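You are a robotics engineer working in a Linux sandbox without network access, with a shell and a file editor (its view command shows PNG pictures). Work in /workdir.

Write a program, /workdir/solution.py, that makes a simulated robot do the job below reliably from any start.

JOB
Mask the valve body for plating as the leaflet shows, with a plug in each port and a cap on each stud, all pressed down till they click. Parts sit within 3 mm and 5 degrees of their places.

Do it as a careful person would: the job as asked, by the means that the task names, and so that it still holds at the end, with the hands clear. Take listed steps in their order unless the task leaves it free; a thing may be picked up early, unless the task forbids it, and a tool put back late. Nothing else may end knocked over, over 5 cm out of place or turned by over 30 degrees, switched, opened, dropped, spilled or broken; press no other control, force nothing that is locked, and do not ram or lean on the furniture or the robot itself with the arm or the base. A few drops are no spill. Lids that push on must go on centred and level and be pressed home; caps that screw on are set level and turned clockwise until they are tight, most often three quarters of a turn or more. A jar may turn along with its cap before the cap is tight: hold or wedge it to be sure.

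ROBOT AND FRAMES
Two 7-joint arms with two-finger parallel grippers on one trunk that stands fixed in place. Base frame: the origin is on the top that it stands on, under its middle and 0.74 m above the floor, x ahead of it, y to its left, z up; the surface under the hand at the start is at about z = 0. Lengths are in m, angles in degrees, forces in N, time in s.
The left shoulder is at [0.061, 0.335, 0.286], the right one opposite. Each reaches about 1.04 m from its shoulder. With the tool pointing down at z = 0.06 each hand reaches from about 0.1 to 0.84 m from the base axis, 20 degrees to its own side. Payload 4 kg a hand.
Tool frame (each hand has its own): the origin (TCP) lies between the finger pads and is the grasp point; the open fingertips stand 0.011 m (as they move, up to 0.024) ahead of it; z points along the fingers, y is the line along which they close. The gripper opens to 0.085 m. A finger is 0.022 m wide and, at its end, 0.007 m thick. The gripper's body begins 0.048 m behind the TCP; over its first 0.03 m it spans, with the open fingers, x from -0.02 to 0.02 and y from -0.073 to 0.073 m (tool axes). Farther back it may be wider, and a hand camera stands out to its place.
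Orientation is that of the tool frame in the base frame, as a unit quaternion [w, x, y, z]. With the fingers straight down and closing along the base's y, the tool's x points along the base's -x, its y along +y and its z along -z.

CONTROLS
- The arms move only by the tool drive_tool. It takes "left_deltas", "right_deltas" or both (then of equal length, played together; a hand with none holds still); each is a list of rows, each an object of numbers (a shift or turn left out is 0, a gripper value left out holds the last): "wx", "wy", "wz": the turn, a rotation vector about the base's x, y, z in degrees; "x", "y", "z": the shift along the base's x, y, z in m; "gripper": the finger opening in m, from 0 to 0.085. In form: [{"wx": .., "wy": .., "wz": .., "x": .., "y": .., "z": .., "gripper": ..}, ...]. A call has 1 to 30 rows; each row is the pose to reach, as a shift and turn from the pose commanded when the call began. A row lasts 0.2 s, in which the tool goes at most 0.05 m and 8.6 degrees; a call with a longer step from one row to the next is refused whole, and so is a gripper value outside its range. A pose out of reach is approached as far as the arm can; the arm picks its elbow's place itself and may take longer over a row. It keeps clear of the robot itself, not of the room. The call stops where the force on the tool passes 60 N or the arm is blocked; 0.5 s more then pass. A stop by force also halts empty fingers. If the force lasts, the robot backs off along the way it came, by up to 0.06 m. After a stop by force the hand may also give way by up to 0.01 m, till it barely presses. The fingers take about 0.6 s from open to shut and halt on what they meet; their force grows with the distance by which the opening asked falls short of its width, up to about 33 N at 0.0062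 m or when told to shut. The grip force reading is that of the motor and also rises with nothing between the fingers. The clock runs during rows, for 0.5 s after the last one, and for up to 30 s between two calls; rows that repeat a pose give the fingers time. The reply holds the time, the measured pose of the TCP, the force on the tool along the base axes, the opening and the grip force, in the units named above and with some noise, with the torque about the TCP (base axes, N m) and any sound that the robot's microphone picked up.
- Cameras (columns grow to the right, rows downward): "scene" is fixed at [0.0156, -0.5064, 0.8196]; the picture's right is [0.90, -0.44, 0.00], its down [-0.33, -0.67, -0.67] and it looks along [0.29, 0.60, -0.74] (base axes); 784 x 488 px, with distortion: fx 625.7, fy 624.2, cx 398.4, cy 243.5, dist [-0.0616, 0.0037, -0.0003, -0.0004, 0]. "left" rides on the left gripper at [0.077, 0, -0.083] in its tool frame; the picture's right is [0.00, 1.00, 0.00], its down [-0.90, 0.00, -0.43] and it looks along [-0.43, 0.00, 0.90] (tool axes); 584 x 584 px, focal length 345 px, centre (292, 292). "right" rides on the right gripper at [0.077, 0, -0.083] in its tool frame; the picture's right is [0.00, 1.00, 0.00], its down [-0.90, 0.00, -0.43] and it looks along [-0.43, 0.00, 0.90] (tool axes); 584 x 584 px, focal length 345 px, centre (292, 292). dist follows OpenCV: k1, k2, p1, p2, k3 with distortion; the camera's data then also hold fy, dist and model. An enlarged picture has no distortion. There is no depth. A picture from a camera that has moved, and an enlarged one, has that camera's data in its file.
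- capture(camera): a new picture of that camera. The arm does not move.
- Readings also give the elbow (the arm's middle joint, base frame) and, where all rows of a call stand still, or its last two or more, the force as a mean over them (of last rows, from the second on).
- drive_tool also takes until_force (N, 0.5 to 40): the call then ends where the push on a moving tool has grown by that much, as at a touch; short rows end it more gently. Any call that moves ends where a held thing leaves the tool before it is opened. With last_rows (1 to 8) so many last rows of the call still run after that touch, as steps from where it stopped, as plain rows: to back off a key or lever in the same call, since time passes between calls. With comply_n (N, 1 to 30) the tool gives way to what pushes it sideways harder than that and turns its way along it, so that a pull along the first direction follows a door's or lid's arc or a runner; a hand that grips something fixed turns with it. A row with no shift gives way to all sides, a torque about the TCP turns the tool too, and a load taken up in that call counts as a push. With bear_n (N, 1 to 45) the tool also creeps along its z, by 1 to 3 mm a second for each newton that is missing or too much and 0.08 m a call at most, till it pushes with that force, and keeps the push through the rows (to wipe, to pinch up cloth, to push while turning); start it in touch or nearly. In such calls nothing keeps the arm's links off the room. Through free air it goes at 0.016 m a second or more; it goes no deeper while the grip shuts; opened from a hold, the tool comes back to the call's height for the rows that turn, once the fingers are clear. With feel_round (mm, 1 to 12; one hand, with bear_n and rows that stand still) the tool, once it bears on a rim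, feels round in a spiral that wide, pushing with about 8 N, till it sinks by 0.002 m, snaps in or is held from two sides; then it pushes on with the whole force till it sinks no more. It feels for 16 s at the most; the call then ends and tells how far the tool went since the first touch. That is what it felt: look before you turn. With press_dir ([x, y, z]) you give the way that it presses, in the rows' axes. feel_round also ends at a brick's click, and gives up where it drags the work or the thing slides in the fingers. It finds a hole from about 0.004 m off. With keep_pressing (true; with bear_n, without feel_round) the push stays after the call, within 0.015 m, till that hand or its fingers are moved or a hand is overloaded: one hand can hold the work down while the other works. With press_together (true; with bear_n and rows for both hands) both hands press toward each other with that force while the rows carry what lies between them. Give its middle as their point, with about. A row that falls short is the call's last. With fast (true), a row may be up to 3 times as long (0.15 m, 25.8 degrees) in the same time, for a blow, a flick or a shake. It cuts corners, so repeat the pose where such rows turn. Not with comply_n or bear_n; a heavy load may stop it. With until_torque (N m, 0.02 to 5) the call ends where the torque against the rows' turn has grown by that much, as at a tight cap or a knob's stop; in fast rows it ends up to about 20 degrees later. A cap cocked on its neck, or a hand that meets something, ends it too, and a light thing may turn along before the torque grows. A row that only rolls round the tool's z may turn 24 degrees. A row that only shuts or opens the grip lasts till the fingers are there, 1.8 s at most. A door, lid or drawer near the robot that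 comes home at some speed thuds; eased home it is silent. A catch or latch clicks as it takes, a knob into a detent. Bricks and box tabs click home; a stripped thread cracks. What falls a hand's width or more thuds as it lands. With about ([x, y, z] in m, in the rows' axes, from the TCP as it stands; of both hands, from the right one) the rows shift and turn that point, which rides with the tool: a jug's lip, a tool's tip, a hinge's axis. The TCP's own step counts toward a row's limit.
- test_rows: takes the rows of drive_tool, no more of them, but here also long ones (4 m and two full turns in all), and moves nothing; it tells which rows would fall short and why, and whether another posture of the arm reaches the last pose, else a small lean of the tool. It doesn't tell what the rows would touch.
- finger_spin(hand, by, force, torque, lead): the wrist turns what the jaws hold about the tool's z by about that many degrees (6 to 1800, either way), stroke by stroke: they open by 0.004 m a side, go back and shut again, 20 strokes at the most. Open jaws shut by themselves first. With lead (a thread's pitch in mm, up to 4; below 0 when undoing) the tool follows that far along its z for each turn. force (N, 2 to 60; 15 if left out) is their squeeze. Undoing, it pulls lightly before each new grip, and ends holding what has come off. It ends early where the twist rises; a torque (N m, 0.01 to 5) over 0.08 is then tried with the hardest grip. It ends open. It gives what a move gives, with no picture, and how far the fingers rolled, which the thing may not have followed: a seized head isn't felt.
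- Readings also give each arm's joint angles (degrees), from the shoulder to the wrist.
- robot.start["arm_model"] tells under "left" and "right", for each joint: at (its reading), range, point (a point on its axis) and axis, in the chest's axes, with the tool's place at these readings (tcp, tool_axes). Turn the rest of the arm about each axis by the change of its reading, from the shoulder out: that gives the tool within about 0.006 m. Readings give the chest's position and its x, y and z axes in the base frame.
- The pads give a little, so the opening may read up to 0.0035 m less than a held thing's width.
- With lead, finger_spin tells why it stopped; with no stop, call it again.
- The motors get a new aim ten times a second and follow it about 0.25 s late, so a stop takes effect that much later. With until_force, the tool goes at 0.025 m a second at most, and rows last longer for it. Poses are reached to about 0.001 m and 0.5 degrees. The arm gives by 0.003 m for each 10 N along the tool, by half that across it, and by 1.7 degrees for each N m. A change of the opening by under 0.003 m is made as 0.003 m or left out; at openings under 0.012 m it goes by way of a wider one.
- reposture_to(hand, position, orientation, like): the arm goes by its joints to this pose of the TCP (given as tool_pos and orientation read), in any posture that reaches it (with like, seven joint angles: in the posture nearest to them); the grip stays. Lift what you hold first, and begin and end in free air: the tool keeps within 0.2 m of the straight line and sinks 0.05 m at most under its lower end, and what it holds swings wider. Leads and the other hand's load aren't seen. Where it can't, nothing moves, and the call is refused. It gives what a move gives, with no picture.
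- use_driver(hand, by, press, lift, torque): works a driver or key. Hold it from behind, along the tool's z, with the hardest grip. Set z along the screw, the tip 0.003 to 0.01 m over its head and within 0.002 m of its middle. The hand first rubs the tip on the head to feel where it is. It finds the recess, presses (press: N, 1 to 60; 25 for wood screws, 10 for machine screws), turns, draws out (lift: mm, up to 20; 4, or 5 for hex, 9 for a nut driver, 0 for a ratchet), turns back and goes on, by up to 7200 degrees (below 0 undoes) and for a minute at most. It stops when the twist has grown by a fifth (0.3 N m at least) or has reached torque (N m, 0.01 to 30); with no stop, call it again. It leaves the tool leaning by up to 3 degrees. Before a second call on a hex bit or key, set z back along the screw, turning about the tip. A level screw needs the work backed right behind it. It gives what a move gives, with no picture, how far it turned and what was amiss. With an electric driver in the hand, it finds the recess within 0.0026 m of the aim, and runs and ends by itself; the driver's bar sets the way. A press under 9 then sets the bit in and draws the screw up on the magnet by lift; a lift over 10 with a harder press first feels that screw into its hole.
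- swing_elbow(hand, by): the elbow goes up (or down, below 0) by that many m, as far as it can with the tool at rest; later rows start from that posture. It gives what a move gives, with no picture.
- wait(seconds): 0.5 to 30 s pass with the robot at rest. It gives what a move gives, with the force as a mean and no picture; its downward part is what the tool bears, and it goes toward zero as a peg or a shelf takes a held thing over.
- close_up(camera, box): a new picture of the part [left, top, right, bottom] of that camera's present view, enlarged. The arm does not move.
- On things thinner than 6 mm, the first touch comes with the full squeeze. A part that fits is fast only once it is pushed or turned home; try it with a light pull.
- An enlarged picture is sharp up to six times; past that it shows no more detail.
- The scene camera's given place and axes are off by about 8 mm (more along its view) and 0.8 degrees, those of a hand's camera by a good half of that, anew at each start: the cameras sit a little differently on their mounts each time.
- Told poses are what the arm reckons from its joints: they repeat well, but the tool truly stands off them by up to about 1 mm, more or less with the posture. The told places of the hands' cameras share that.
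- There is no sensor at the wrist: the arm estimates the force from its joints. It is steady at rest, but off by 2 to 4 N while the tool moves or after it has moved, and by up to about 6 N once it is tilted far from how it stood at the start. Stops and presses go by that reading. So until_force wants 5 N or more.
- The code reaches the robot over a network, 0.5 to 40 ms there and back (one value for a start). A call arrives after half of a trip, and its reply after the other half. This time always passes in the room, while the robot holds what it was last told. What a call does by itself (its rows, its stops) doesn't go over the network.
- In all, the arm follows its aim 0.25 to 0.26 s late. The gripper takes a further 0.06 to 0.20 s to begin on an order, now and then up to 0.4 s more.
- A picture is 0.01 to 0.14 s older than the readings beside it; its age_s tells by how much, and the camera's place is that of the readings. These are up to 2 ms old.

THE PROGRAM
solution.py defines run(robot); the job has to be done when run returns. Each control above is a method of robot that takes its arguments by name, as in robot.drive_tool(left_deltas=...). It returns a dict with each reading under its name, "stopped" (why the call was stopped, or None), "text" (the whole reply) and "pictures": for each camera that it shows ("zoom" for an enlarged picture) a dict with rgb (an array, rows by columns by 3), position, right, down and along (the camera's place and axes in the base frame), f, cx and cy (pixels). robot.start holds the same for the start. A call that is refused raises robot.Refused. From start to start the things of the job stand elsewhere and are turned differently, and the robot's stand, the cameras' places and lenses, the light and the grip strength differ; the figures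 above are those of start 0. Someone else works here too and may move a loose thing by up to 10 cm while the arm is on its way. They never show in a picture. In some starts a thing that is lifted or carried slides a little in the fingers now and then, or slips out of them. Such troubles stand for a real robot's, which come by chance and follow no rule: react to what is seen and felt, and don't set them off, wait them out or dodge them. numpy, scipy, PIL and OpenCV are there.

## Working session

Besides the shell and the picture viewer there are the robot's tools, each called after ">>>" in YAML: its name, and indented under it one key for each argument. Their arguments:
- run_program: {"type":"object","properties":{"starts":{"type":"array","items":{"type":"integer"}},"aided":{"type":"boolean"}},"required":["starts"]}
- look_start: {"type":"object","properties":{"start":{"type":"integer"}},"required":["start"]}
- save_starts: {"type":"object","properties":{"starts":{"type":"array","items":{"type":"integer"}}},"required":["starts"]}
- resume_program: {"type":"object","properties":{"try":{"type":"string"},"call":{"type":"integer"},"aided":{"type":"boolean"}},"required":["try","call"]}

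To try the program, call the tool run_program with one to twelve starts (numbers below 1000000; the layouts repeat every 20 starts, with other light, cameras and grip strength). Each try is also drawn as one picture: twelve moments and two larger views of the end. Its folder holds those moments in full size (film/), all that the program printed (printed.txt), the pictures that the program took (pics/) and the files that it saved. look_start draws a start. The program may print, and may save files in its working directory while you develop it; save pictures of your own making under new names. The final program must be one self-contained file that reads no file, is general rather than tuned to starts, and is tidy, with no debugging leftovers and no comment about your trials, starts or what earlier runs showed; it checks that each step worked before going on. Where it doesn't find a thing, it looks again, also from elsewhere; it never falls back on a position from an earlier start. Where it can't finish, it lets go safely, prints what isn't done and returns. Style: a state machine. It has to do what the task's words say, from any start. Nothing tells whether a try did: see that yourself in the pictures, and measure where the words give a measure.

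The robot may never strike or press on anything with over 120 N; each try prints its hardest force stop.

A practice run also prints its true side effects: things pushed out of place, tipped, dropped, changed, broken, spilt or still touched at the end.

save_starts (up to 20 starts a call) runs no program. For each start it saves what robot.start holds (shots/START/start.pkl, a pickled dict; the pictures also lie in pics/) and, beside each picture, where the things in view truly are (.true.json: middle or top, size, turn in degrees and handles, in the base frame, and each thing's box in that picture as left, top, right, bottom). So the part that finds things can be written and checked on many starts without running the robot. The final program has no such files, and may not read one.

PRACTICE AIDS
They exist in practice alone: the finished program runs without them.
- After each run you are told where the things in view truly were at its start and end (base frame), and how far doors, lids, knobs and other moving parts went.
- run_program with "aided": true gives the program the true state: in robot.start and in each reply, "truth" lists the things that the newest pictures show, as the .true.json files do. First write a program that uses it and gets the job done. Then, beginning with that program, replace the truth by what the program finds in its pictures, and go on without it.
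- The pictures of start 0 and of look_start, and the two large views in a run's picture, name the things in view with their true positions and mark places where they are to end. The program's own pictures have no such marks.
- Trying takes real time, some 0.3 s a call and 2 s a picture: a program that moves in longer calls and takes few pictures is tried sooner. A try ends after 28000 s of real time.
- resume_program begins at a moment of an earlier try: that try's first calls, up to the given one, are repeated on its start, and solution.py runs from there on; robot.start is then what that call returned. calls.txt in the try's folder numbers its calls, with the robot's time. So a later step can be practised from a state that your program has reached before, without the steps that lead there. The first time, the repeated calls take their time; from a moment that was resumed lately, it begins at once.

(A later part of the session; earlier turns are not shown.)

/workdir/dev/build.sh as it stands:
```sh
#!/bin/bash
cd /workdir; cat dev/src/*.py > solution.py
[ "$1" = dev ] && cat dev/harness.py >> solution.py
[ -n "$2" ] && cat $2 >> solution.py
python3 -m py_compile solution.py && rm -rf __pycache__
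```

```bash
cd /workdir && cat dev/src/c_room.py dev/src/d_hands.py dev/src/e_plan.py
```

```text
# ---------------------------------------------------------------- the room

# The mast's foot, bracket, plate and pole, and the columns of the arms.
ROBOT_SOLIDS = [rod((0, 0, 0), (0, 0, 0.045), 0.049), box((-0.04, -0.032, 0), (0.04, 0.032, 0.09)),
                box((-0.1, -0.028, 0.085), (0.076, 0.028, 0.112)), rod((-0.022, 0, 0.085), (-0.2, 0, 0.7), 0.02),
                rod((0.06, 0.33, 0), (0.06, 0.33, 0.75), 0.05), rod((0.06, -0.33, 0), (0.06, -0.33, 0.75), 0.05)]
TABLE_MIDDLE = np.array([0.27, 0.0, 0.0])
LEAFLET_WIDTH, LEAFLET_LEAN, LEAFLET_TO_WALL = 0.42, 28, 0.17
LEAST_BOARD_HEIGHT, BOARD_HEIGHT, TRAY_HEIGHT, TRAY_LEAST_WIDTH = 14 * MM, 24 * MM, 38 * MM, 80 * MM
PEG_PITCH, PEG_RADIUS = 44 * MM, 4.5 * MM


def leaflet_solid(foot, right, left):
    """A slab that leans back from its foot, with these ends."""
    return box((0, right, 0), (0.2, left, 0.31)).moved(foot @ Pose(np.zeros(3), turn([0, LEAFLET_LEAN, 0])))


def find_leaflet(views):
    """The leaflet from its foot, the nearest long and crisp step from the table up to white, or None."""
    corner, shape, window = np.array([0.3, -0.48]), (300, 960), int(LEAFLET_WIDTH / MM)
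    steps = np.zeros(shape, np.float32)
    for view in views:
        brightness, shown = level_map(view, view.brightness, 0.0, corner, shape)
        saturation, _ = level_map(view, view.hsv[..., 1], 0.0, corner, shape)
        plain = 1 - grown(np.uint8((saturation > 0.25) | ~shown), 4)
        rise = gaussian_filter1d(brightness, 1.5, axis=0, order=1)
        crisp = np.minimum(rise, rise - gaussian_filter1d(rise, 5, axis=0))
        steps = np.maximum(steps, np.clip(crisp / 0.015 - 0.5, 0, 1) * plain)
    best = (0.0, None)
    for slope in np.linspace(-0.35, 0.35, 141):
        shear = np.float32([[1, 0, 0], [slope, 1, -slope * shape[1] / 2]])
        straight = cv2.warpAffine(steps, shear, shape[::-1], flags=cv2.INTER_LINEAR | cv2.WARP_INVERSE_MAP)
        for row, scores in enumerate(cv2.blur(straight, (window, 1), borderType=cv2.BORDER_CONSTANT)):
            merit = scores.max() + 1 - row / shape[0]
            if scores.max() > 0.35 and merit > best[0]:
                middles = corner[1] + np.flatnonzero(scores > scores.max() - 0.02) * MM
                foot = flat_pose(corner[0] + row * MM, 0, -np.degrees(np.arctan(slope)))
                best = merit, leaflet_solid(foot, middles[0] - LEAFLET_WIDTH / 2, middles[-1] + LEAFLET_WIDTH / 2)
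    return best[1]


def find_rectifier(views):
    """Boxes round the rectifier's case and base and all to their right, from the case's near corner."""
    cases = [np.float32(view.on_level(border, 0.0)[:, :2])
             for view in views for border in borders(view.mask("steel blue") * (view.hidden == 0))]
    cases = [case for case in cases if cv2.contourArea(case) > 0.06 ** 2 and np.all(case * [1, -1] > [0.3, 0.15])]
    if not cases:
        return []
    case = max(cases, key=cv2.contourArea)
    return [box((case[:, 0].min() - more, case[:, 1].max() + more, 0), (0.8, -1.2, height))
            for more, height in [(0.008, 0.16), (0.022, 0.015)]]


class Room:
    """What is known of the things on the table, and which sites of the valve body are masked."""

    def __init__(self):
        self.leaflet, self.rectifier, self.valve, self.filled = None, [], None, set()

    def seated_parts(self):
        return [seated_part(self.valve, site) for site in self.filled]

    def backdrop(self):
        """The leaflet, the next bench place's leaflet to its left, the wall and the rectifier."""
        if self.leaflet is None:
            return []
        foot = self.leaflet.pose.outward(self.leaflet.half * [-1, 0, -1])[0]
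        return [self.leaflet, leaflet_solid(flat_pose(foot, 0, 0), 0.42, 1.2),
                box((foot + LEAFLET_TO_WALL, -1.2, 0), (0.8, 1.2, 0.5)), *self.rectifier]

    def solids(self):
        solids = ROBOT_SOLIDS + self.backdrop()
        if self.valve is not None:
            studs = [rod(place, place + CAP.stroke * UP, STUD_RADIUS) for kind, place in SITES if kind is CAP]
            solids += [solid.moved(self.valve) for solid in [box((*-VALVE_HALF, -VALVE_TOP), (*VALVE_HALF, 0))] + studs]
            solids += [solid for part in self.seated_parts() for solid in part.solids]
        return solids

    def hide_backdrop(self, view):
        view.hidden |= view.silhouette([solid.surface(0.05) for solid in self.backdrop()])

    def spot_valve(self, view):
        """Follows the valve body if a view shows it elsewhere; tells whether it shows it at all."""
        seen = search_valve(view)
        if seen is not None and (self.valve is None or not seen.is_near(self.valve, 3 * MM, 4)):
            self.valve = seen
        return seen is not None

    def measure_valve(self, view, filled):
        """Takes the valve body's exact pose from a near view; tells whether three ports fitted."""
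        valve, matches = fit_valve(view, self.valve, filled)
        if np.sum(matches > 0.45) >= 3:
            self.valve = valve
        return np.sum(matches > 0.45) >= 3

    def loose_patches(self, view, colour, height, *parts):
        """The patches of a colour in a view from above, but for the seated parts and the given ones."""
        known = view.silhouette([piece for part in [*self.seated_parts(), *parts] for piece in part.pieces])
        return patches(view, view.mask(colour) * (grown(known, 3) + view.hidden == 0), height)

    def spots(self, view, kind):
        """Where a view from above shows something that may be a loose part of this kind."""
        trays = [board for board in self.loose_patches(view, "wood", TRAY_HEIGHT)
                 if 2 * board.half[1] > TRAY_LEAST_WIDTH]
        return [patch.pose.at for patch in self.loose_patches(view, kind.colour, 2 * kind.rest_height)
                if 7 * MM < patch.half[0] < 48 * MM and 4 * MM < patch.half[1] < 28 * MM
                and all(tray.distance(patch.pose.at) > 0 for tray in trays)]

    def boards(self, view, part):
        """The wooden things in a view from above. A part that rests on one shows how high it is."""
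        solids, points = [], np.vstack([solid.surface(3 * MM) for solid in part.solids])
        for board in self.loose_patches(view, "wood", BOARD_HEIGHT, part):
            (length, width, _), base = board.half, board.pose.raised(-BOARD_HEIGHT / 2)
            over = np.all(np.abs(base.inward(points)[:, :2]) < board.half[:2] - 3 * MM, axis=1)
            height = max(LEAST_BOARD_HEIGHT, points[over, 2].min(initial=BOARD_HEIGHT))
            if 2 * width > TRAY_LEAST_WIDTH:
                height = TRAY_HEIGHT
            solids.append(box((-length, -width, 0), (length, width, height)).moved(base))
            solids += [rod((x, 0, 0), (x, 0, BOARD_HEIGHT), PEG_RADIUS).moved(base) for x in (-PEG_PITCH, 0, PEG_PITCH)]
        return solids

    def other_parts(self, view, part):
        return [patch for kind in KINDS for patch in self.loose_patches(view, kind.colour, 2 * kind.radius, part)]


# ---------------------------------------------------------------- the arms

SIDES = {"left": 1, "right": -1}
SHOULDER = np.array([0.06, 0.33, 0.286])
UPPER_ARM, FOREARM, WRIST_LENGTH = 0.42, 0.315, 0.309
JOINT_LIMITS, LEAST_BEND = np.array([172, 124, 172, 144, 172, 115, 170]), 15


class Setback(Exception):
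    """A step didn't work out."""


def oriented(yaw, lean=(0, 0, 0)):
    """The axes of a tool that points down, is turned by yaw and then leaned by a rotation vector."""
    return turn(lean) @ turn(yaw * UP) @ DOWN


def looking_from(eye, yaw, tilt):
    """The tool pose that puts the camera there, with the fingers tilted toward the camera's side."""
    axes = turn(yaw * UP) @ oriented(0, [0, tilt, 0])
    return Pose(eye - axes @ CAMERA_MOUNT.at, axes)


def yaw_and_lean(axes):
    hinge = np.cross(-UP, axes[:, 2])
    lean = hinge * angle_between(-UP, axes[:, 2]) / max(np.linalg.norm(hinge), 1e-9)
    return bearing((turn(-lean) @ axes @ DOWN)[:, 0]), lean


class Hand:
    """One arm with its gripper and camera. Both hands share the newest readings.

    barred holds poses that the hand has failed to reach or to grasp from, so as to try others.
    """

    def __init__(self, robot, name, readings):
        self.robot, self.name, self.side, self.readings = robot, name, SIDES[name], readings
        self.camera = Camera()
        self.other = None
        self.barred = []
        self.heard_click = False

    def read(self, key):
        return self.readings[f"{self.name}_{key}"]

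    @property
    def pose(self):
        w, x, y, z = self.read("orientation")
        return Pose(np.array(self.read("tool_pos")), Rotation.from_quat([x, y, z, w]).as_matrix())

    @property
    def width(self):
        return self.read("gripper_width")

    @property
    def holds(self):
        return self.width > 5 * MM and self.read("grasp_force") > 8

    def joints(self, pose):
        """The joint angles that reach a pose with the elbow up."""
        mirror = np.diag([1, self.side, 1])
        wrist = mirror @ pose.backed(WRIST_LENGTH).at - SHOULDER
        bend = np.arccos(np.clip((wrist @ wrist - UPPER_ARM ** 2 - FOREARM ** 2) / (2 * UPPER_ARM * FOREARM), -1, 1))
        lift = np.degrees(np.arctan2(np.hypot(*wrist[:2]), wrist[2])
                          - np.arctan2(FOREARM * np.sin(bend), UPPER_ARM + FOREARM * np.cos(bend)))
        forearm = turn(bearing(wrist) * UP) @ turn([0, lift + np.degrees(bend), 0])
        tool = forearm.T @ mirror @ pose.axes @ mirror @ turn(180 * UP)
        roll = (bearing(tool[:, 2]) + 90) % 180 - 90
        tool = turn(-roll * UP) @ tool
        pitch = np.degrees(np.arctan2(tool[0, 2], tool[2, 2]))
        return np.array([-bearing(wrist), lift, 0, np.degrees(bend), roll, pitch, bearing(tool[1, 1::-1])])

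    def is_in_range(self, pose):
        joints = self.joints(pose)
        return np.all(np.abs(joints) < JOINT_LIMITS) and joints[3] > LEAST_BEND

    def can_reach(self, *poses):
        return all(self.is_in_range(pose) and not any(pose.is_near(barred, 6 * MM, 8) for barred in self.barred)
                   for pose in poses)

    def easy_yaw(self, pose):
        """The yaw at which the last joint is in the middle of its range."""
        return bearing(pose.backed(WRIST_LENGTH).at - SHOULDER * [1, self.side, 1]) + 180 * self.side

    def path(self, ways, step, angle_step):
        """Poses in short steps through the ways, turning so that the last joint keeps in range."""
        at, (yaw, lean) = self.pose.at, yaw_and_lean(self.pose.axes)
        yaw = nearest_turn(yaw, self.easy_yaw(self.pose) - self.side * self.read("joint angles")[6])
        poses = []
        for way in ways:
            next_yaw, next_lean = yaw_and_lean(way.axes)
            next_yaw = nearest_turn(next_yaw, self.easy_yaw(way))
            swing = np.linalg.norm([*(next_lean - lean), next_yaw - yaw])
            count = int(max(np.linalg.norm(way.at - at) / step, swing / angle_step)) + 1
            poses += [Pose(at + (way.at - at) * share,
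                           oriented(yaw + (next_yaw - yaw) * share, lean + (next_lean - lean) * share))
                      for share in np.arange(1, count + 1) / count]
            at, yaw, lean = way.at, next_yaw, next_lean
        return poses

    def deltas(self, poses, start, width=None):
        rows = [dict(zip(("x", "y", "z", "wx", "wy", "wz"), np.r_[
            pose.at - start.at, Rotation.from_matrix(pose.axes @ start.axes.T).as_rotvec(degrees=True)
        ].tolist())) for pose in poses]
        if width is not None:
            rows[0]["gripper"] = float(width)
        return {f"{self.name}_deltas": rows}

    def way_is_open(self, *ways):
        """Whether the robot itself finds the straight lines through these poses within reach."""
        reply = self.robot.test_rows(**self.deltas(self.path(ways, 0.05, 20), self.pose))
        return "every row is in reach" in reply["text"]

    def drive(self, poses, start, width=None, **options):
        reply = self.robot.drive_tool(**self.deltas(poses, start, width), **options)
        self.readings.update(reply)
        self.heard_click |= any(line.startswith("heard") and ("snap" in line or "click" in line)
                                for line in reply["text"].splitlines())
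        return reply

    def go(self, *ways, width=None):
        """Goes along straight lines through free air."""
        poses, start = self.path(ways, 0.04, 7) + [ways[-1]], self.pose
        for first in range(0, len(poses), 30):
            reply = self.drive(poses[first:first + 30], start, width)
            if reply["stopped"] or "out of reach" in reply["text"]:
                self.barred.append(ways[-1])
                raise Setback(f"the {self.name} hand didn't get through: {reply['stopped'] or 'out of reach'}")
            start = poses[first:first + 30][-1]

    def feel_toward(self, goal, step=5 * MM, force=10):
        """Goes slowly toward a pose and stops at a touch; tells whether it touched anything."""
        poses, start = self.path([goal], step, 2) + [goal], self.pose
        for first in range(0, len(poses), 30):
            if self.drive(poses[first:first + 30], start, until_force=force)["stopped"]:
                return True
            start = poses[first:first + 30][-1]
        return False

    def close_in(self, goal):
        """Goes the last stretch along the fingers, slowly and exactly, with nothing to be touched."""
        for pose in (goal.backed(0.03), goal):
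            self.feel_toward(pose)
            if not self.pose.is_near(pose, 2.5 * MM, 3):
                self.barred.append(goal)
                raise Setback(f"something is in the {self.name} hand's way")
            if not self.pose.is_near(pose, 0.8 * MM, 1):
                self.drive([pose] * 2, self.pose)

    def travel(self, goal):
        """Goes by the joints, in hops along the straight line with the elbow up; tells whether it got there."""
        for pose in self.path([goal], 0.3, 120):
            orientation = np.roll(Rotation.from_matrix(pose.axes).as_quat(), 1)
            try:
                reply = self.robot.reposture_to(
                    hand=self.name, position=pose.at.tolist(), orientation=orientation.tolist(),
                    like=np.clip(self.joints(pose), -JOINT_LIMITS, JOINT_LIMITS).tolist())
            except self.robot.Refused:
                return False
            self.readings.update(reply)
            if reply["stopped"]:
                raise Setback(f"the {self.name} hand was stopped: {reply['stopped']}")
        return True

    def bear(self, force, **options):
        self.drive([self.pose] * 8, self.pose, bear_n=force, **options)

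    def grip(self, width):
        self.drive([self.pose] * 2, self.pose, width)

    def look(self, at=None, reach=None):
        """A view; with a point, an enlarged one of what lies within reach of it."""
        if at is None:
            picture = self.robot.capture(camera=self.name)["pictures"][self.name]
        else:
            local = (self.pose @ CAMERA_MOUNT @ self.camera.offset).inward(at)
            half = int(np.clip(FOCAL_LENGTH * reach / local[2], 49, PICTURE_SIZE / 2))
            middle = np.clip(PICTURE_SIZE / 2 + FOCAL_LENGTH * local[:2] / local[2], half, PICTURE_SIZE - half)
            frame_box = [int(edge) for edge in (*(middle.round() - half), *(middle.round() + half))]
            picture = self.robot.close_up(camera=self.name, box=frame_box)["pictures"]["zoom"]
        view = View(picture, self.camera, self.pose.at)
        for hand in (self, self.other):
            if np.linalg.norm(hand.pose.at - self.pose.at) < 0.2:
                view.hide_fingers(hand.pose, hand.width)
        return view


# ---------------------------------------------------------------- planning

APPROACH = 0.18
FLOOR_GAP, GOOD_BITE, FULL_BITE = 2.5 * MM, 3 * MM, 10 * MM
TAKE_GAP, RELEASE_GAP = 7 * MM, 4.5 * MM
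# The gap between each open finger and the part, and what a narrow one adds to a grasp's cost.
GAPS = [(6 * MM, 0), (3.5 * MM, 1), (2 * MM, 2.5)]
# How far the hand may lean about its closing line, raising the camera, and what that adds to the cost.
PITCHES = [(0, 0), (12, 1.2), (-12, 1.2), (24, 2.4), (-24, 2.4), (36, 13), (-36, 13), (48, 18)]
DETOUR_COST, LEAST_KEPT_MARGIN = 8, 0.25


def offer_pose(side):
    """Where a hand holds a part out to the other: from its own side, with the part's front end down."""
    lean = turn([0, 15, 0]) @ turn([25 * side, 0, 0])
    return Pose(np.array([0.3, 0.06 * side, 0.18]), lean @ frame([0, -side, 0], -UP))


def grip_from_behind(kind, spare=0.0):
    """A part as the pressing hand holds it, in that hand's frame."""
    return Part(kind, Pose((kind.back_grip + spare + tip_ahead(kind.back_width)) * UP, DOWN))


def lies_along(axis):
    """Whether a part with this axis in the tool frame points away from the hand, as it must to be pressed in."""
    return -axis[2] > np.cos(np.radians(15))


def lies_across(axis):
    """Whether a part with this axis in the tool frame has its back end clear of the fingers and the camera."""
    return -axis[0] > np.cos(np.radians(30))


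def take_pose(giver, held, width, most_spare=6):
    """Where the other hand can take a held part from behind, in the giver's frame, or None.

    Its fingers may end up to most_spare mm short of their usual place, to keep off the giver's.
    """
    if not lies_across(held.axis):
        return None
    kind, solids = held.kind, HAND_SOLIDS + finger_solids(width, -1) + finger_solids(width, 1)
    for spare in np.arange(most_spare + 1) * MM:
        front = Pose(held.pose.at, frame(held.axis, [0, -giver.side, 0]))
        pose = front @ grip_from_behind(kind, spare).pose.inverse()
        if all(is_clear(pose, kind.back_width + 2 * gap, solids, 0.5 * MM) for gap in (0, TAKE_GAP)):
            return pose if giver.other.is_in_range(offer_pose(giver.side) @ pose) else None
    return None


def seat_pose(hand, room, site, held, like=None):
    """The tool pose that seats a held part, or None.

    It is turned like the given one, else toward the ports, but swings away from that to keep its margins.
    """
    if angle_between(held.axis, -UP) > 20:
        return None
    front, solids = seated_part(room.valve, site).pose.at, room.solids()
    ports = room.valve.outward(np.mean([place for _, place in SITES[:4]], axis=0))
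    facing = bearing(ports - front if like is None else like.axes[:, 0])
    opening, least_cost, best = held.kind.back_width + 2 * RELEASE_GAP, np.inf, None
    for swing in sorted(range(-180, 180, 4), key=abs):
        pose = (Pose(front, frame(UP, heading(facing + swing)))
                @ Pose(held.pose.at, frame(held.axis, [1, 0, 0])).inverse())
        if abs(swing) < least_cost and hand.can_reach(pose, pose.raised(0.14)):
            kept = min(kept_margin(pose.raised(height), opening, solids) for height in (0, 0.025, 0.05))
            cost = abs(swing) + 400 * max(0, 1 - kept)
            if kept > LEAST_KEPT_MARGIN and cost < least_cost:
                least_cost, best = cost, pose
    return best


@dataclass
class Grasp:
    """width is that of the part between the pads, opening that of the fingers on their way to it."""
    tool: Pose
    width: float
    opening: float
    cost: float
    hand: Hand = None


@dataclass
class Pinch:
    """A place between the pads and the line they close along; they must reach least_bite past it."""
    middle: np.ndarray
    line: np.ndarray
    width: float
    least_bite: float
    cost: float


def pinches(part):
    """The ways to pinch a part: across it, or end to end. Askew is a last resort, as that turns it."""
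    if part.stands:
        lines = [heading(angle) for angle in range(0, 180, 15)]
    else:
        lines = [unit(np.cross(UP, part.axis))]
        for twist in range(-60, 61, 15):
            line = heading(bearing(part.axis) + twist)
            yield Pinch(part.middle, line, np.ptp(np.vstack(part.pieces) @ line), 0, 2 + abs(twist) / 4)
    for (rank, (along, width)), line in product(enumerate(part.kind.waists), lines):
        yield Pinch(part.pose.outward(along * UP), line, width, GOOD_BITE, rank)


def grasps(part):
    """Grasps from above, upright or leaning, that reach well past the part's axis but not the floor."""
    floor = part.lowest + FLOOR_GAP
    for pinch, facing, (pitch, pitch_cost), roll in product(pinches(part), (1, -1), PITCHES, (0, 12, -12)):
        axes = frame(-UP, facing * np.cross(pinch.line, UP)) @ turn([roll, pitch, 0])
        for offset, (gap, gap_cost) in product(np.array([0, 4, -4, 7, -7]) * MM, GAPS):
            opening = pinch.width + 2 * gap
            droop = np.abs(axes[2, :2]) @ [PAD_HALF_WIDTH, opening / 2 + PAD_THICKNESS] + offset * axes[2, 0]
            deepest = min(FULL_BITE, (pinch.middle[2] - floor - droop) / -axes[2, 2])
            cost = pinch.cost + gap_cost + pitch_cost + abs(roll) / 10 + (offset / (5 * MM)) ** 2
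            for rank, bite in enumerate(np.arange(deepest, pinch.least_bite, -3 * MM)):
                tool = Pose(pinch.middle - axes @ [offset, 0, tip_ahead(pinch.width) - bite], axes)
                yield Grasp(tool, pinch.width, opening, cost + 3 * rank + 3 * max(0, GOOD_BITE - bite) / MM)


def best_grasp(part, hands, room, site, obstacles):
    """The roomiest plain grasp, or None. One after which the part must be put down again costs more."""
    def least_cost(grasp):
        axis = part.axis @ grasp.tool.axes
        return grasp.cost + DETOUR_COST * (not lies_along(axis) and not lies_across(axis))

    pressers = [hand for hand in hands if seat_pose(hand, room, site, grip_from_behind(part.kind)) is not None]
    solids, best = sorted(room.solids() + obstacles, key=lambda solid: solid.distance(part.middle)), None
    for grasp in sorted(grasps(part), key=least_cost):
        tool = grasp.tool
        if best is not None and least_cost(grasp) >= best.cost:
            break
        if not (all(is_clear(tool.backed(distance), grasp.opening, solids) for distance in (0, 0.02, 0.05, 0.1))
                and is_clear(tool, grasp.width + 5 * MM, part.solids) and is_clear(tool, grasp.width, solids)):
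            continue
        held = part.moved(tool.inverse())
        tightness = sum(not is_clear(tool, grasp.opening, solids, spare * MM) for spare in (0.5, 1.5, 2.5))
        for rank, hand in enumerate(hands):
            if hand.can_reach(tool, tool.backed(APPROACH)):
                direct = (hand in pressers and lies_along(held.axis)
                          or hand.other in pressers and take_pose(hand, held, grasp.width, 3) is not None)
                cost = grasp.cost + tightness + 0.5 * rank + DETOUR_COST * (not direct)
                if best is None or cost < best.cost:
                    best = replace(grasp, cost=cost, hand=hand)
    return best


def resting_pose(hand, held, view, solids):
    """The tool pose that lays a held part on the roomiest piece of table in view, or None."""
    places = [TABLE_MIDDLE + [x, y, 10 * MM]
              for x, y in product(np.arange(-0.15, 0.13, 0.015), np.arange(-0.24, 0.25, 0.015))]
    places = np.array([place for place in places if view.shows(place + 0.04 * circle(8)).all()]).reshape(-1, 3)
    room_round = np.min([solid.distance(places) for solid in solids], axis=0)
    merits = np.minimum(room_round, 0.06) - 0.05 * np.linalg.norm(places - TABLE_MIDDLE, axis=1)
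    tilt = 45 if abs(held.axis[2]) > 0.7 else 0
    lowest_points = np.vstack(held.pieces + [gripper_points(round(hand.width / MM))[0]])
    for place, swing in product(places[np.argsort(-merits)[:np.sum(merits > 0.02)]], (45, -45, 90, -90, 0, 135, -135)):
        axes = turn((hand.easy_yaw(Pose(place, DOWN)) + swing) * UP) @ oriented(0, [0, -tilt, 0])
        pose = Pose(np.r_[(place - axes @ held.middle)[:2], 1.5 * MM - (lowest_points @ axes[2]).min()], axes)
        if abs(pose.backed(0.2).at[1]) < 0.25 and hand.can_reach(pose, pose.raised(APPROACH)) and all(
                is_clear(pose.raised(height), hand.width + 2 * TAKE_GAP, solids, 5 * MM) for height in (0, 0.05, 0.1)):
            return pose
    return None
```

```bash
cd /workdir && cat dev/src/f_job.py; cat dev/harness.py
```

```text
# ---------------------------------------------------------------- the job

TRAVEL_HEIGHT, CLEAR_HEIGHT, OVERHEAD, SAFE_TIP_HEIGHT = 0.21, 0.28, 0.4, 78 * MM
# The left camera's places and tilts for a survey; the last ones serve when something is still missing.
SURVEY_EYES = [((0.36, 0.15, 0.45), 20), ((0.13, 0.19, 0.42), 25), ((0.36, 0.4, 0.45), 12), ((0.03, 0.11, 0.45), 25)]
# Swing from the easy yaw, tilt of the fingers, slant of the line of sight, and distance.
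CALIBRATION_EYES = [(-90, 25, 0, 0.2), (-90, 0, 17, 0.2), (0, 0, 17, 0.25), (90, 0, 17, 0.2)]
PRESS_FORCE, TAMP_FORCE = 32, 40
MOST_STEPS, MOST_SETBACKS, MOST_SURVEYS, MOST_PRESSES, MOST_VISITS = 250, 10, 4, 3, 2


class State(Enum):
    START = auto()
    SURVEY = auto()
    CALIBRATE = auto()
    CHOOSE = auto()
    INSPECT = auto()
    PLAN = auto()
    PICK = auto()
    HAND_OVER = auto()
    PUT_DOWN = auto()
    ALIGN = auto()
    PRESS = auto()
    CHECK = auto()
    TAMP = auto()
    RECOVER = auto()
    FINISH = auto()
    END = auto()


@dataclass(eq=False)
class Spot:
    """Where a loose part was seen, and how often a hand has gone there for it."""
    kind: Kind
    place: np.ndarray
    visits: int = 0


@dataclass
class Effort:
    """What the present site has taken so far."""
    setbacks: int = 0
    surveys: int = 0
    put_downs: int = 0
    presses: int = 0
    pressed_home: bool = False


class Job:
    """The state machine. Each state is the method of that name, and returns the next state."""

    def __init__(self, robot):
        readings = dict(robot.start)
        self.troubles = (Setback, robot.Refused, ValueError)    # the last from a fit that has too little to go on
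        self.hands = left, right = [Hand(robot, name, readings) for name in SIDES]
        left.other, right.other = right, left
        self.room, self.effort, self.spots, self.uncalibrated = Room(), Effort(), [], list(self.hands)
        self.hand = left                                # the hand at work
        self.spot = self.part = self.grasp = None       # the part to be picked
        self.views = []                                 # the views of it from above
        self.boards, self.other_parts = [], []          # what lies round it
        self.held = self.held_width = None              # the part in the hand's frame, and its width there
        self.seat = None                                # the tool pose that seats it

    @property
    def site(self):
        return min(set(range(len(SITES))) - self.room.filled)

    @property
    def kind(self):
        return SITES[self.site][0]

    def run(self):
        state, steps = State.START, 0
        while state is not State.END:
            steps += 1
            if steps > MOST_STEPS or self.effort.setbacks >= MOST_SETBACKS:
                state = State.FINISH
            try:
                state = getattr(self, state.name.lower())()
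            except self.troubles as setback:
                print(f"{state.name}: {setback}")
                self.effort.setbacks += 1
                state = State.RECOVER

    # ------------------------------------------------------------ getting about

    def is_free(self, hand, pose):
        return hand.can_reach(pose) and is_clear(pose, hand.width, self.room.solids(), 15 * MM)

    def bring(self, hand, goal):
        """Takes a hand to a pose in free air, by way of the table's middle if the straight way won't do."""
        if all(self.is_free(hand, pose) for pose in hand.path([goal], 0.06, 40)[:-1]) and hand.travel(goal):
            return
        hub = Pose(np.array([0.32, 0.16 * hand.side, 0.31]), DOWN)
        if not (hand.travel(Pose(hub.at, oriented(hand.easy_yaw(hub)))) and hand.travel(goal)):
            hand.barred.append(goal)
            raise Setback(f"the {hand.name} hand found no way")

    def withdraw(self, hand):
        """Draws a hand back along its fingers and up to where it may travel; upright, if the wrist needs that."""
        if hand.pose.at[2] < TRAVEL_HEIGHT + 0.05:
            back = hand.pose.backed(0.07)
            high = back.raised(max(0, TRAVEL_HEIGHT - back.at[2]))
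            straightened = Pose(high.at, oriented(yaw_and_lean(high.axes)[0]))
            routes = (ways for ways in ([back, high], [back, straightened]) if hand.way_is_open(*ways))
            hand.go(*next(routes, [straightened]))

    def park(self, hand):
        place = Pose(np.array([0.18, 0.63 * hand.side, 0.34]), DOWN)
        if apart(hand.pose.at, place.at) > 0.02:
            self.bring(hand, Pose(place.at, oriented(hand.easy_yaw(place))))

    def send(self, hand, goal):
        """Makes this the hand at work, with the other one out of its way."""
        self.park(hand.other)
        self.hand = hand
        self.bring(hand, goal)

    def hands_for(self, place):
        """Both hands, first the one on the place's side or, near the middle, the one at work."""
        return sorted(self.hands, key=lambda hand: -hand.side * place[1] - 0.15 * (hand is self.hand))

    # ------------------------------------------------------------ looking

    def look_down_on(self, place, hands):
        """A wide view from above a place; the valve body is followed in it."""
        for pull, hand, swing in product((0, 0.04, 0.08), hands, (0, 60, -60)):
            eye = np.r_[place[:2], OVERHEAD] + pull * heading(bearing(TABLE_MIDDLE - place))
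            pose = looking_from(eye, hand.easy_yaw(Pose(eye, DOWN)) + swing, 12)
            if self.is_free(hand, pose):
                self.send(hand, pose)
                view = hand.look()
                self.room.hide_backdrop(view)
                return view, self.room.spot_valve(view)
        raise Setback("no hand can look down on the place")

    def look_aslant(self, place):
        """An enlarged view of a place from a step aside, where least stands in the line of sight."""
        hand, solids = self.hand, self.room.solids()

        def merit(pose):
            sight = np.linspace(place, pose.outward(CAMERA_MOUNT.at), 40)[3:]
            return min(0.02, *(solid.distance(sight).min() for solid in solids)) - 0.02 * apart(pose.at, TABLE_MIDDLE)

        poses = [pose for pose in map(hand.pose.shifted, 0.1 * circle(8)) if self.is_free(hand, pose)]
        if not poses:
            raise Setback("there is no room for a second look")
        self.bring(hand, max(poses, key=merit))
        return hand.look(place, 0.05)

    def check_hold(self):
        if not self.hand.holds:
            raise Setback(f"the {self.kind.name} has slipped out")

    def measure_held(self, *lookers):
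        """Finds how the part now sits in the fingers; returns the views."""
        hand = self.hand
        self.check_hold()
        expected = self.held.moved(hand.pose).squashed(hand.pose.axes[:, 1], hand.width / self.held_width)
        views = [looker.look(expected.middle, 0.04) for looker in lookers]
        seen = fit_part(expected, views, gripped_like(expected))
        if seen.match < 0.35:
            raise Setback(f"the {self.kind.name} can't be made out in the fingers")
        self.held = seen.moved(hand.pose.inverse())
        return views

    def take_hold(self, hand, part, width):
        """Shuts the fingers on a part and checks that it is between them."""
        hand.grip(0)
        if not (hand.holds and 0.55 * width < hand.width < width + 4 * MM):
            hand.barred.append(hand.pose)
            raise Setback(f"the {hand.name} hand didn't get hold of the {part.kind.name}")
        held = part.moved(hand.pose.inverse())
        self.hand, self.held, self.held_width = hand, held.shifted(held.middle * [0, -1, 0]), width

    # ------------------------------------------------------------ states

    def start(self):
        for hand in sorted(self.hands, key=lambda each: -each.side * each.pose.at[1]):
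            x, y, _ = hand.pose.at
            hand.go(Pose(np.array([min(x, 0.42), y, 0.36]), hand.pose.axes))
            self.park(hand)
        return State.SURVEY

    def survey(self):
        """Looks over the table with both hands for the leaflet, the valve body and the loose parts."""
        room, views = self.room, []
        self.effort.surveys += 1
        if self.effort.surveys > MOST_SURVEYS:
            return State.FINISH
        for hand in (self.hand, self.hand.other):
            for eye, tilt in SURVEY_EYES[:2 if self.effort.surveys == 1 else None]:
                pose = looking_from(np.array(eye) * [1, hand.side, 1], 0, tilt)
                if self.is_free(hand, pose):
                    self.send(hand, pose)
                    hand.grip(FULL_OPENING)
                    views.append(hand.look())
        room.leaflet = find_leaflet(views) or room.leaflet
        room.rectifier = find_rectifier(views) or room.rectifier
        for view in views:
            room.hide_backdrop(view)
        if room.leaflet is None or not (any(room.spot_valve(view) for view in views) or room.valve):
            return State.SURVEY
        self.spots = []
        for view, kind in product(views, KINDS):
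            for place in room.spots(view, kind):
                if all(spot.kind is not kind or apart(spot.place, place) > 0.022 for spot in self.spots):
                    self.spots.append(Spot(kind, place))
        return State.CHOOSE

    def calibrate(self):
        """Calibrates a hand's camera from several views of the open ports."""
        hand, sightings = self.hand if self.hand in self.uncalibrated else self.hand.other, []
        hand.camera.offset = Camera().offset
        for swing, tilt, slant, distance in CALIBRATION_EYES:
            target = self.room.valve.at
            yaw = hand.easy_yaw(Pose(target, DOWN)) + hand.side * swing
            sight = turn(yaw * UP) @ turn([0, -slant, 0]) @ UP
            poses = (looking_from(target + sight * (distance + more), yaw, tilt) for more in (0, 0.04, 0.08, 0.12))
            pose = next((pose for pose in poses if self.is_free(hand, pose)), None)
            if pose is not None:
                self.send(hand, pose)
                view = hand.look(target, 0.087)
                if self.room.spot_valve(view):
                    sightings.append((view, self.room.valve))
                else:
                    self.look_down_on(target, [hand])
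        if len(sightings) < 2:
            self.room.valve = None
            raise Setback(f"the {hand.name} hand can't see the valve body from near by")
        valve, error = calibrate_camera(hand.camera, sightings)
        if not error < 0.45 * MM:
            raise Setback("the views of the valve body don't agree")
        self.room.valve = valve
        self.uncalibrated.remove(hand)
        return State.CHOOSE

    def choose(self):
        """Chooses a part for the next site; those near the valve body go first, to make room."""
        if self.room.valve is None or self.room.leaflet is None:
            return State.SURVEY
        if self.uncalibrated:
            return State.CALIBRATE
        if len(self.room.filled) == len(SITES):
            return State.FINISH
        spots = [spot for spot in self.spots if spot.kind is self.kind and spot.visits < MOST_VISITS]
        if not spots:
            return State.SURVEY
        self.spot = min(spots, key=lambda spot: (spot.visits, apart(spot.place, self.room.valve.at)))
        self.spot.visits += 1
        return State.INSPECT

    def inspect(self):
        """Finds the chosen part's exact pose, and what lies round it."""
        spot = self.spot
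        for _ in range(3):
            wide, _ = self.look_down_on(spot.place, self.hands_for(spot.place))
            places = [place for place in self.room.spots(wide, spot.kind) if apart(place, spot.place) < 0.14]
            if not places:
                self.spots.remove(spot)
                return State.CHOOSE
            before, spot.place = spot.place, min(places, key=lambda place: apart(place, spot.place))
            if apart(before, spot.place) < 0.03:
                break
        self.views = [self.hand.look(spot.place, 0.05)]
        self.part = find_part(spot.kind, self.views[0], self.look_aslant(spot.place), spot.place)
        if self.part.match < 0.58:
            return State.CHOOSE
        self.boards, self.other_parts = self.room.boards(wide, self.part), self.room.other_parts(wide, self.part)
        return State.PLAN

    def plan(self):
        """Plans the grasp; where nothing else will do, the fingers may nudge other loose parts."""
        hands = self.hands_for(self.part.middle)
        self.grasp = best_grasp(self.part, hands, self.room, self.site, self.boards + self.other_parts)
        if self.grasp is None and self.spot.visits > 1:
            self.grasp = best_grasp(self.part, hands, self.room, self.site, self.boards)
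        return State.CHOOSE if self.grasp is None else State.PICK

    def pick(self):
        """Takes the part, after a last look from just above it."""
        hand, tool, part = self.grasp.hand, self.grasp.tool, self.part
        self.send(hand, tool.backed(APPROACH))
        if not hand.way_is_open(tool):
            hand.barred.append(tool)
            return State.PLAN
        hand.go(tool.backed(max(0.04, SAFE_TIP_HEIGHT - part.lowest)), width=self.grasp.opening)
        self.views.append(hand.look(part.middle, 0.04))
        seen = fit_part(part, self.views[-1:], as_high_as(part))
        if seen.match < 0.25 or apart(seen.middle, part.middle) > 4 * MM or angle_between(seen.axis, part.axis) > 8:
            raise Setback(f"the {part.kind.name} isn't where it was")
        if part.kind is CAP and not faces_right_way(part, self.views):
            hand.go(tool.backed(APPROACH))
            self.part = part.turned_round()
            return State.PLAN
        tool = tool.shifted(seen.middle - part.middle)
        hand.close_in(tool)
        self.take_hold(hand, seen, self.grasp.width)
        self.spots.remove(self.spot)
        self.effort.surveys = 0
        hand.feel_toward(tool.backed(0.03), force=15)
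        hand.go(tool.backed(APPROACH))
        self.check_hold()
        if seat_pose(hand, self.room, self.site, self.held) is not None:
            return State.ALIGN
        if (take_pose(hand, self.held, hand.width) is not None
                and seat_pose(hand.other, self.room, self.site, grip_from_behind(part.kind)) is not None):
            return State.HAND_OVER
        return State.PUT_DOWN

    def hand_over(self):
        """The other hand takes the part from behind, with both cameras on it."""
        giver, taker, kind = self.hand, self.hand.other, self.kind

        def taking():
            pose = take_pose(giver, self.held, giver.width)
            if pose is None:
                raise Setback(f"the {kind.name} sits too badly in the fingers to be handed over")
            return giver.pose @ pose

        self.bring(giver, offer_pose(giver.side).backed(0.06))
        giver.go(offer_pose(giver.side))
        self.bring(taker, taking().backed(0.14))
        taker.go(taking().backed(0.045), width=kind.back_width + 2 * TAKE_GAP)
        _, from_behind = self.measure_held(giver, taker)
        if kind is CAP and shows_bore(self.held.moved(giver.pose), from_behind):
            raise Setback("the cap is held by its closed end")
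        taker.close_in(taking())
        opening = self.held_width + 2 * TAKE_GAP
        self.take_hold(taker, self.held.moved(giver.pose), kind.back_width)
        giver.grip(opening)
        giver.go(giver.pose.backed(0.04))
        self.measure_held(giver, taker)
        self.withdraw(giver)
        self.park(giver)
        self.effort.presses = 0
        return State.ALIGN

    def put_down(self):
        """Lays the part on a free piece of table, from where it can be taken the right way."""
        hand = self.hand
        self.effort.put_downs += 1
        view, _ = self.look_down_on(TABLE_MIDDLE, [hand])
        part = self.held.moved(hand.pose)
        pose = resting_pose(hand, self.held, view,
                            self.room.solids() + self.room.boards(view, part) + self.room.other_parts(view, part))
        if pose is None:
            raise Setback("there is no room to put the part down")
        self.bring(hand, pose.raised(APPROACH))
        hand.go(pose.raised(SAFE_TIP_HEIGHT))
        self.check_hold()
        hand.feel_toward(pose, force=8)
        hand.grip(self.held_width + 2 * TAKE_GAP)
        self.spots.append(Spot(self.held.kind, hand.pose.outward(self.held.middle)))
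        self.held = None
        self.withdraw(hand)
        return State.CHOOSE if self.effort.put_downs < MOST_SETBACKS else State.FINISH

    def align(self):
        """Hovers over the site, and measures the valve body and the part from there."""
        hand, room = self.hand, self.room
        hover = SAFE_TIP_HEIGHT - VALVE_TOP + self.kind.sunk

        def seating(like=None):
            pose = seat_pose(hand, room, self.site, self.held, like)
            if pose is None:
                raise Setback(f"the {hand.name} hand can't set the {self.kind.name} in")
            return pose

        self.seat = seating()
        for _ in range(3):
            planned = self.seat
            self.bring(hand, planned.raised(0.14))
            hand.go(planned.raised(hover))
            if room.measure_valve(hand.look(room.valve.at, 0.075), room.filled):
                self.measure_held(hand)
                self.seat = seating(planned)
                if self.seat.is_near(planned, 12 * MM, 12):
                    return State.PRESS
                self.withdraw(hand)
            else:
                self.withdraw(hand)
                if not any(self.look_down_on(place, [hand])[1] for place in (room.valve.at, TABLE_MIDDLE)):
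                    break
                self.seat = seating()
        raise Setback("the valve body can't be made out")

    def press(self):
        """Sets the part in, feeling for the way if it meets a rim, and presses till it clicks."""
        hand, kind, seat = self.hand, self.kind, self.seat

        def on_rim():
            return hand.pose.at[2] - seat.at[2] > 0.6 * kind.stroke

        self.effort.presses += 1
        hand.heard_click = False
        hand.feel_toward(seat.raised(kind.stroke + 6 * MM))
        touched = hand.feel_toward(seat.raised(-6 * MM), step=1.5 * MM, force=8)
        if touched and on_rim():
            hand.bear(PRESS_FORCE, feel_round=4)
        if not touched or on_rim():
            if self.effort.presses >= MOST_PRESSES:
                raise Setback(f"the {kind.name} doesn't go in")
            self.withdraw(hand)
            return State.ALIGN
        hand.bear(PRESS_FORCE)
        self.effort.pressed_home = hand.heard_click
        hand.grip(kind.back_width + 2 * RELEASE_GAP)
        self.held = None
        self.withdraw(hand)
        return State.CHECK

    def check(self):
        """Looks whether the part is in its site, and whether the earlier ones still are."""
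        room, site = self.room, self.site
        view = self.hand.look(room.valve.at, 0.09)
        if not room.measure_valve(view, room.filled | {site}):
            self.look_down_on(room.valve.at, self.hands_for(room.valve.at))
            view = self.hand.look(room.valve.at, 0.09)
            room.measure_valve(view, room.filled | {site})
        shares = {each: covered(view, room.valve, each) for each in room.filled | {site}}
        missing = {each for each, share in shares.items() if share is not None and share < 0.3}
        if not self.effort.pressed_home:
            if stands_in_site(view, room.valve, site):
                return State.TAMP
            missing.add(site)
        room.filled = set(shares) - missing
        if missing:
            self.spots = []
            raise Setback("a part isn't in its site")
        self.effort = Effort()
        for hand in self.hands:
            hand.barred.clear()
        return State.CHOOSE

    def tamp(self):
        """Presses a part that stands in its site, but hasn't clicked, with the shut fingertips."""
        on_top = Part(self.kind, Pose((tip_ahead(0) + self.kind.length) * UP, DOWN))
        for hand in (self.hand, self.hand.other):
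            pose = seat_pose(hand, self.room, self.site, on_top)
            if pose is not None:
                self.send(hand, pose.raised(0.12))
                hand.heard_click = False
                hand.go(pose.raised(0.03), width=0)
                hand.feel_toward(pose.raised(-4 * MM), step=2 * MM, force=8)
                hand.bear(TAMP_FORCE)
                self.effort.pressed_home = hand.heard_click or abs(hand.pose.at[2] - pose.at[2]) < 2.5 * MM
                self.withdraw(hand)
                if self.effort.pressed_home:
                    return State.CHECK
        raise Setback(f"the {self.kind.name} doesn't click")

    def recover(self):
        """Gets both hands into free air, and goes on from what is then in them."""
        hand, lost = self.hand, self.held is not None and not self.hand.holds
        if lost:
            self.held, self.spots, self.effort.pressed_home = None, [], False
        over_site = lost and apart(hand.pose.at, seated_part(self.room.valve, self.site).middle) < 0.03
        for each in (hand.other, hand):
            if each.holds and (each is not hand or self.held is None):
                each.grip(min(each.width + 2 * TAKE_GAP, FULL_OPENING))
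            self.withdraw(each)
        if self.held is not None:
            return State.PUT_DOWN
        return State.CHECK if over_site else State.CHOOSE

    def finish(self):
        """Sets down what is still held, takes both hands clear and tells what isn't done."""
        for hand in (self.hand.other, self.hand):
            try:
                if hand.holds:
                    hand.feel_toward(hand.pose.raised(-hand.pose.at[2]), force=8)
                    hand.grip(min(hand.width + 2 * TAKE_GAP, FULL_OPENING))
                self.withdraw(hand)
                hand.go(hand.pose.raised(max(0, CLEAR_HEIGHT - hand.pose.at[2])))
            except self.troubles as setback:
                print(f"FINISH: {setback}")
        undone = [kind.name for site, (kind, _) in enumerate(SITES) if site not in self.room.filled]
        print(f"Not done: {', '.join(undone)}." if undone else "The valve body is masked.")
        return State.END


def run(robot):
    Job(robot).run()


# ================= development harness =================
import pickle, time
np.set_printoptions(precision=2, suppress=True, linewidth=200)
_log = None; _depth = 0
def P(*a): print(*a, file=_log, flush=True)
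class Spy:
    def __init__(s, robot): s.r, s.start, s.Refused, s.calls, s.n = robot, robot.start, robot.Refused, [], 0
    def __getattr__(s, name):
        f = getattr(s.r, name)
        def call(**k):
            s.n += 1
            if s.n > 1700 or time.time() - T0 > 4800: raise RuntimeError('harness cap')
            try: reply = f(**k)
            except s.Refused as e:
                s.calls.append((name, k, str(e))); P('   #%d REFUSED' % s.n, name, e); raise
            slim = {a: b for a, b in reply.items() if a != 'pictures'}
            slim['pictures'] = {c: {a: b for a, b in p.items() if a != 'rgb'} for c, p in (reply.get('pictures') or {}).items()}
            s.calls.append((name, k, slim))
            text = reply['text']
            odd = [l[:110] for l in text.split('\n') if l and not l.startswith(('left_', 'right_', 't:', 'chest', 'left joints', 'right joints', 'stopped in'))]
            if name in ('drive_tool', 'reposture_to'):
                h = k.get('hand') or [a for a in k if a.endswith('_deltas')][0].split('_')[0]
                opts = {a: b for a, b in k.items() if a in ('until_force', 'bear_n', 'feel_round')}
                P('   #%d %s %s t%.0f' % (s.n, name[:5], h[0], reply['t']), np.array(reply[h + '_tool_pos']) * 1e3, 'F', reply[h + '_force'], 'w%.1f' % (reply[h + '_gripper_width'] * 1e3), opts or '', (reply['stopped'] or '')[:75], odd or '', 'q', np.int32(reply[h + '_joint angles']) if name[0] == 'r' else '')
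            elif name == 'test_rows' and 'every row is in reach' not in text: P('   #%d TEST' % s.n, text[:500])
            elif name != 'test_rows': P('   #%d %s %s' % (s.n, name, k['camera']))
            return reply
        return call
def _wrap(owner, name, show):
    f = owner[name] if isinstance(owner, dict) else getattr(owner, name)
    def g(*a, **k):
        global _depth
        t = time.process_time(); quiet = name == 'faces_right_way'; _depth += quiet; r = f(*a, **k); _depth -= quiet
        if not _depth: P('  ', name, show(r, *a), '(%.1fs)' % (time.process_time() - t))
        return r
    if isinstance(owner, dict): owner[name] = g
    else: setattr(owner, name, g)
def _pose(p): return 'None' if p is None else '%s yaw %.1f' % (p.at * 1e3, bearing(p.axes[:, 0]))
def _part(p): return '%s m%.2f mid %s axis %s low %.1f' % (p.kind.name, p.match, p.middle * 1e3, p.axis, p.lowest * 1e3)
def _grasp(g, part, *a):
    if g is None: return 'None'
    h = part.moved(g.tool.inverse()); return '%s cost %.1f w%.0f open%.0f lean %.0f mid %s axis %s' % (g.hand.name, g.cost, g.width * 1e3, g.opening * 1e3, angle_between(g.tool.axes[:, 2], -UP), h.middle * 1e3, h.axis)
def instrument():
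    G = globals()
    _wrap(G, 'search_valve', lambda r, *a: _pose(r))
    _wrap(G, 'fit_valve', lambda r, *a: '%s %s' % (_pose(r[0]), r[1]))
    _wrap(G, 'calibrate_camera', lambda r, c, s: '%s err %.2f off %s' % (_pose(r[0]), r[1] * 1e3, c.offset.at * 1e3))
    _wrap(G, 'fit_part', lambda r, g, *a: '%s d %s' % (_part(r), (r.middle - g.middle) * 1e3))
    _wrap(G, 'find_part', lambda r, *a: _part(r))
    _wrap(G, 'best_grasp', _grasp)
    _wrap(G, 'find_leaflet', lambda r, *a: r and '%s half %s' % (r.pose.outward(r.half * [-1, 0, -1]), r.half))
    _wrap(G, 'find_rectifier', lambda r, *a: r and r[0].pose.outward(r[0].half * [-1, 1, 1]))
    _wrap(G, 'stands_in_site', lambda r, *a: r)
    _wrap(G, 'covered', lambda r, v, p, s: (s, r and round(float(r), 2)))
    _wrap(G, 'faces_right_way', lambda r, *a: r)
    _wrap(Job, 'measure_held', lambda r, j, *a: 'HELD front %s axis %s m%.2f' % (j.held.pose.at * 1e3, j.held.axis, j.held.match))
    def state(name):
        f = getattr(Job, name)
        def g(job):
            P('==', name.upper(), 'site', len(job.room.filled), job.hand.name, 'call', job.hands[0].robot.n, 'real %.0f' % (time.time() - T0))
            try: r = f(job)
            except Exception as e: P('!! SETBACK', name, type(e).__name__, e); (type(e) is Setback or P(__import__('traceback').format_exc())); raise
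            if name == 'survey': P('   spots', [(s.kind.name, np.round(s.place[:2], 3).tolist()) for s in job.spots])
            if name == 'align' and job.seat is not None: P('   seat', _pose(job.seat))
            return r
        setattr(Job, name, g)
    for s in State:
        if s is not State.END: state(s.name.lower())
T0 = time.time()
def run(robot):
    global _log
    _log = open('log.txt', 'w'); instrument(); spy = Spy(robot)
    job = Job(spy)
    try: job.run()
    except Exception:
        import traceback; P(traceback.format_exc()); print(traceback.format_exc()[-600:])
    finally:
        pickle.dump(({a: b for a, b in robot.start.items() if a != 'pictures'}, spy.calls), open('calls.pkl', 'wb'))
        pickle.dump({h.name: (h.camera.white, h.camera.offset.at, h.camera.offset.axes) for h in job.hands}, open('cams.pkl', 'wb'))
        if job.room.valve is not None: P('VALVE', _pose(job.room.valve), 'filled', job.room.filled)
        P('real %.0f cpu %.0f' % (time.time() - T0, time.process_time()))
```

```bash
cd /workdir && dev/build.sh dev && rm -rf dev/src_017 && cp -r dev/src dev/src_017 && awk 'length>120 {print FILENAME": "FNR}' dev/src/*.py
```

```text
(no output)
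```

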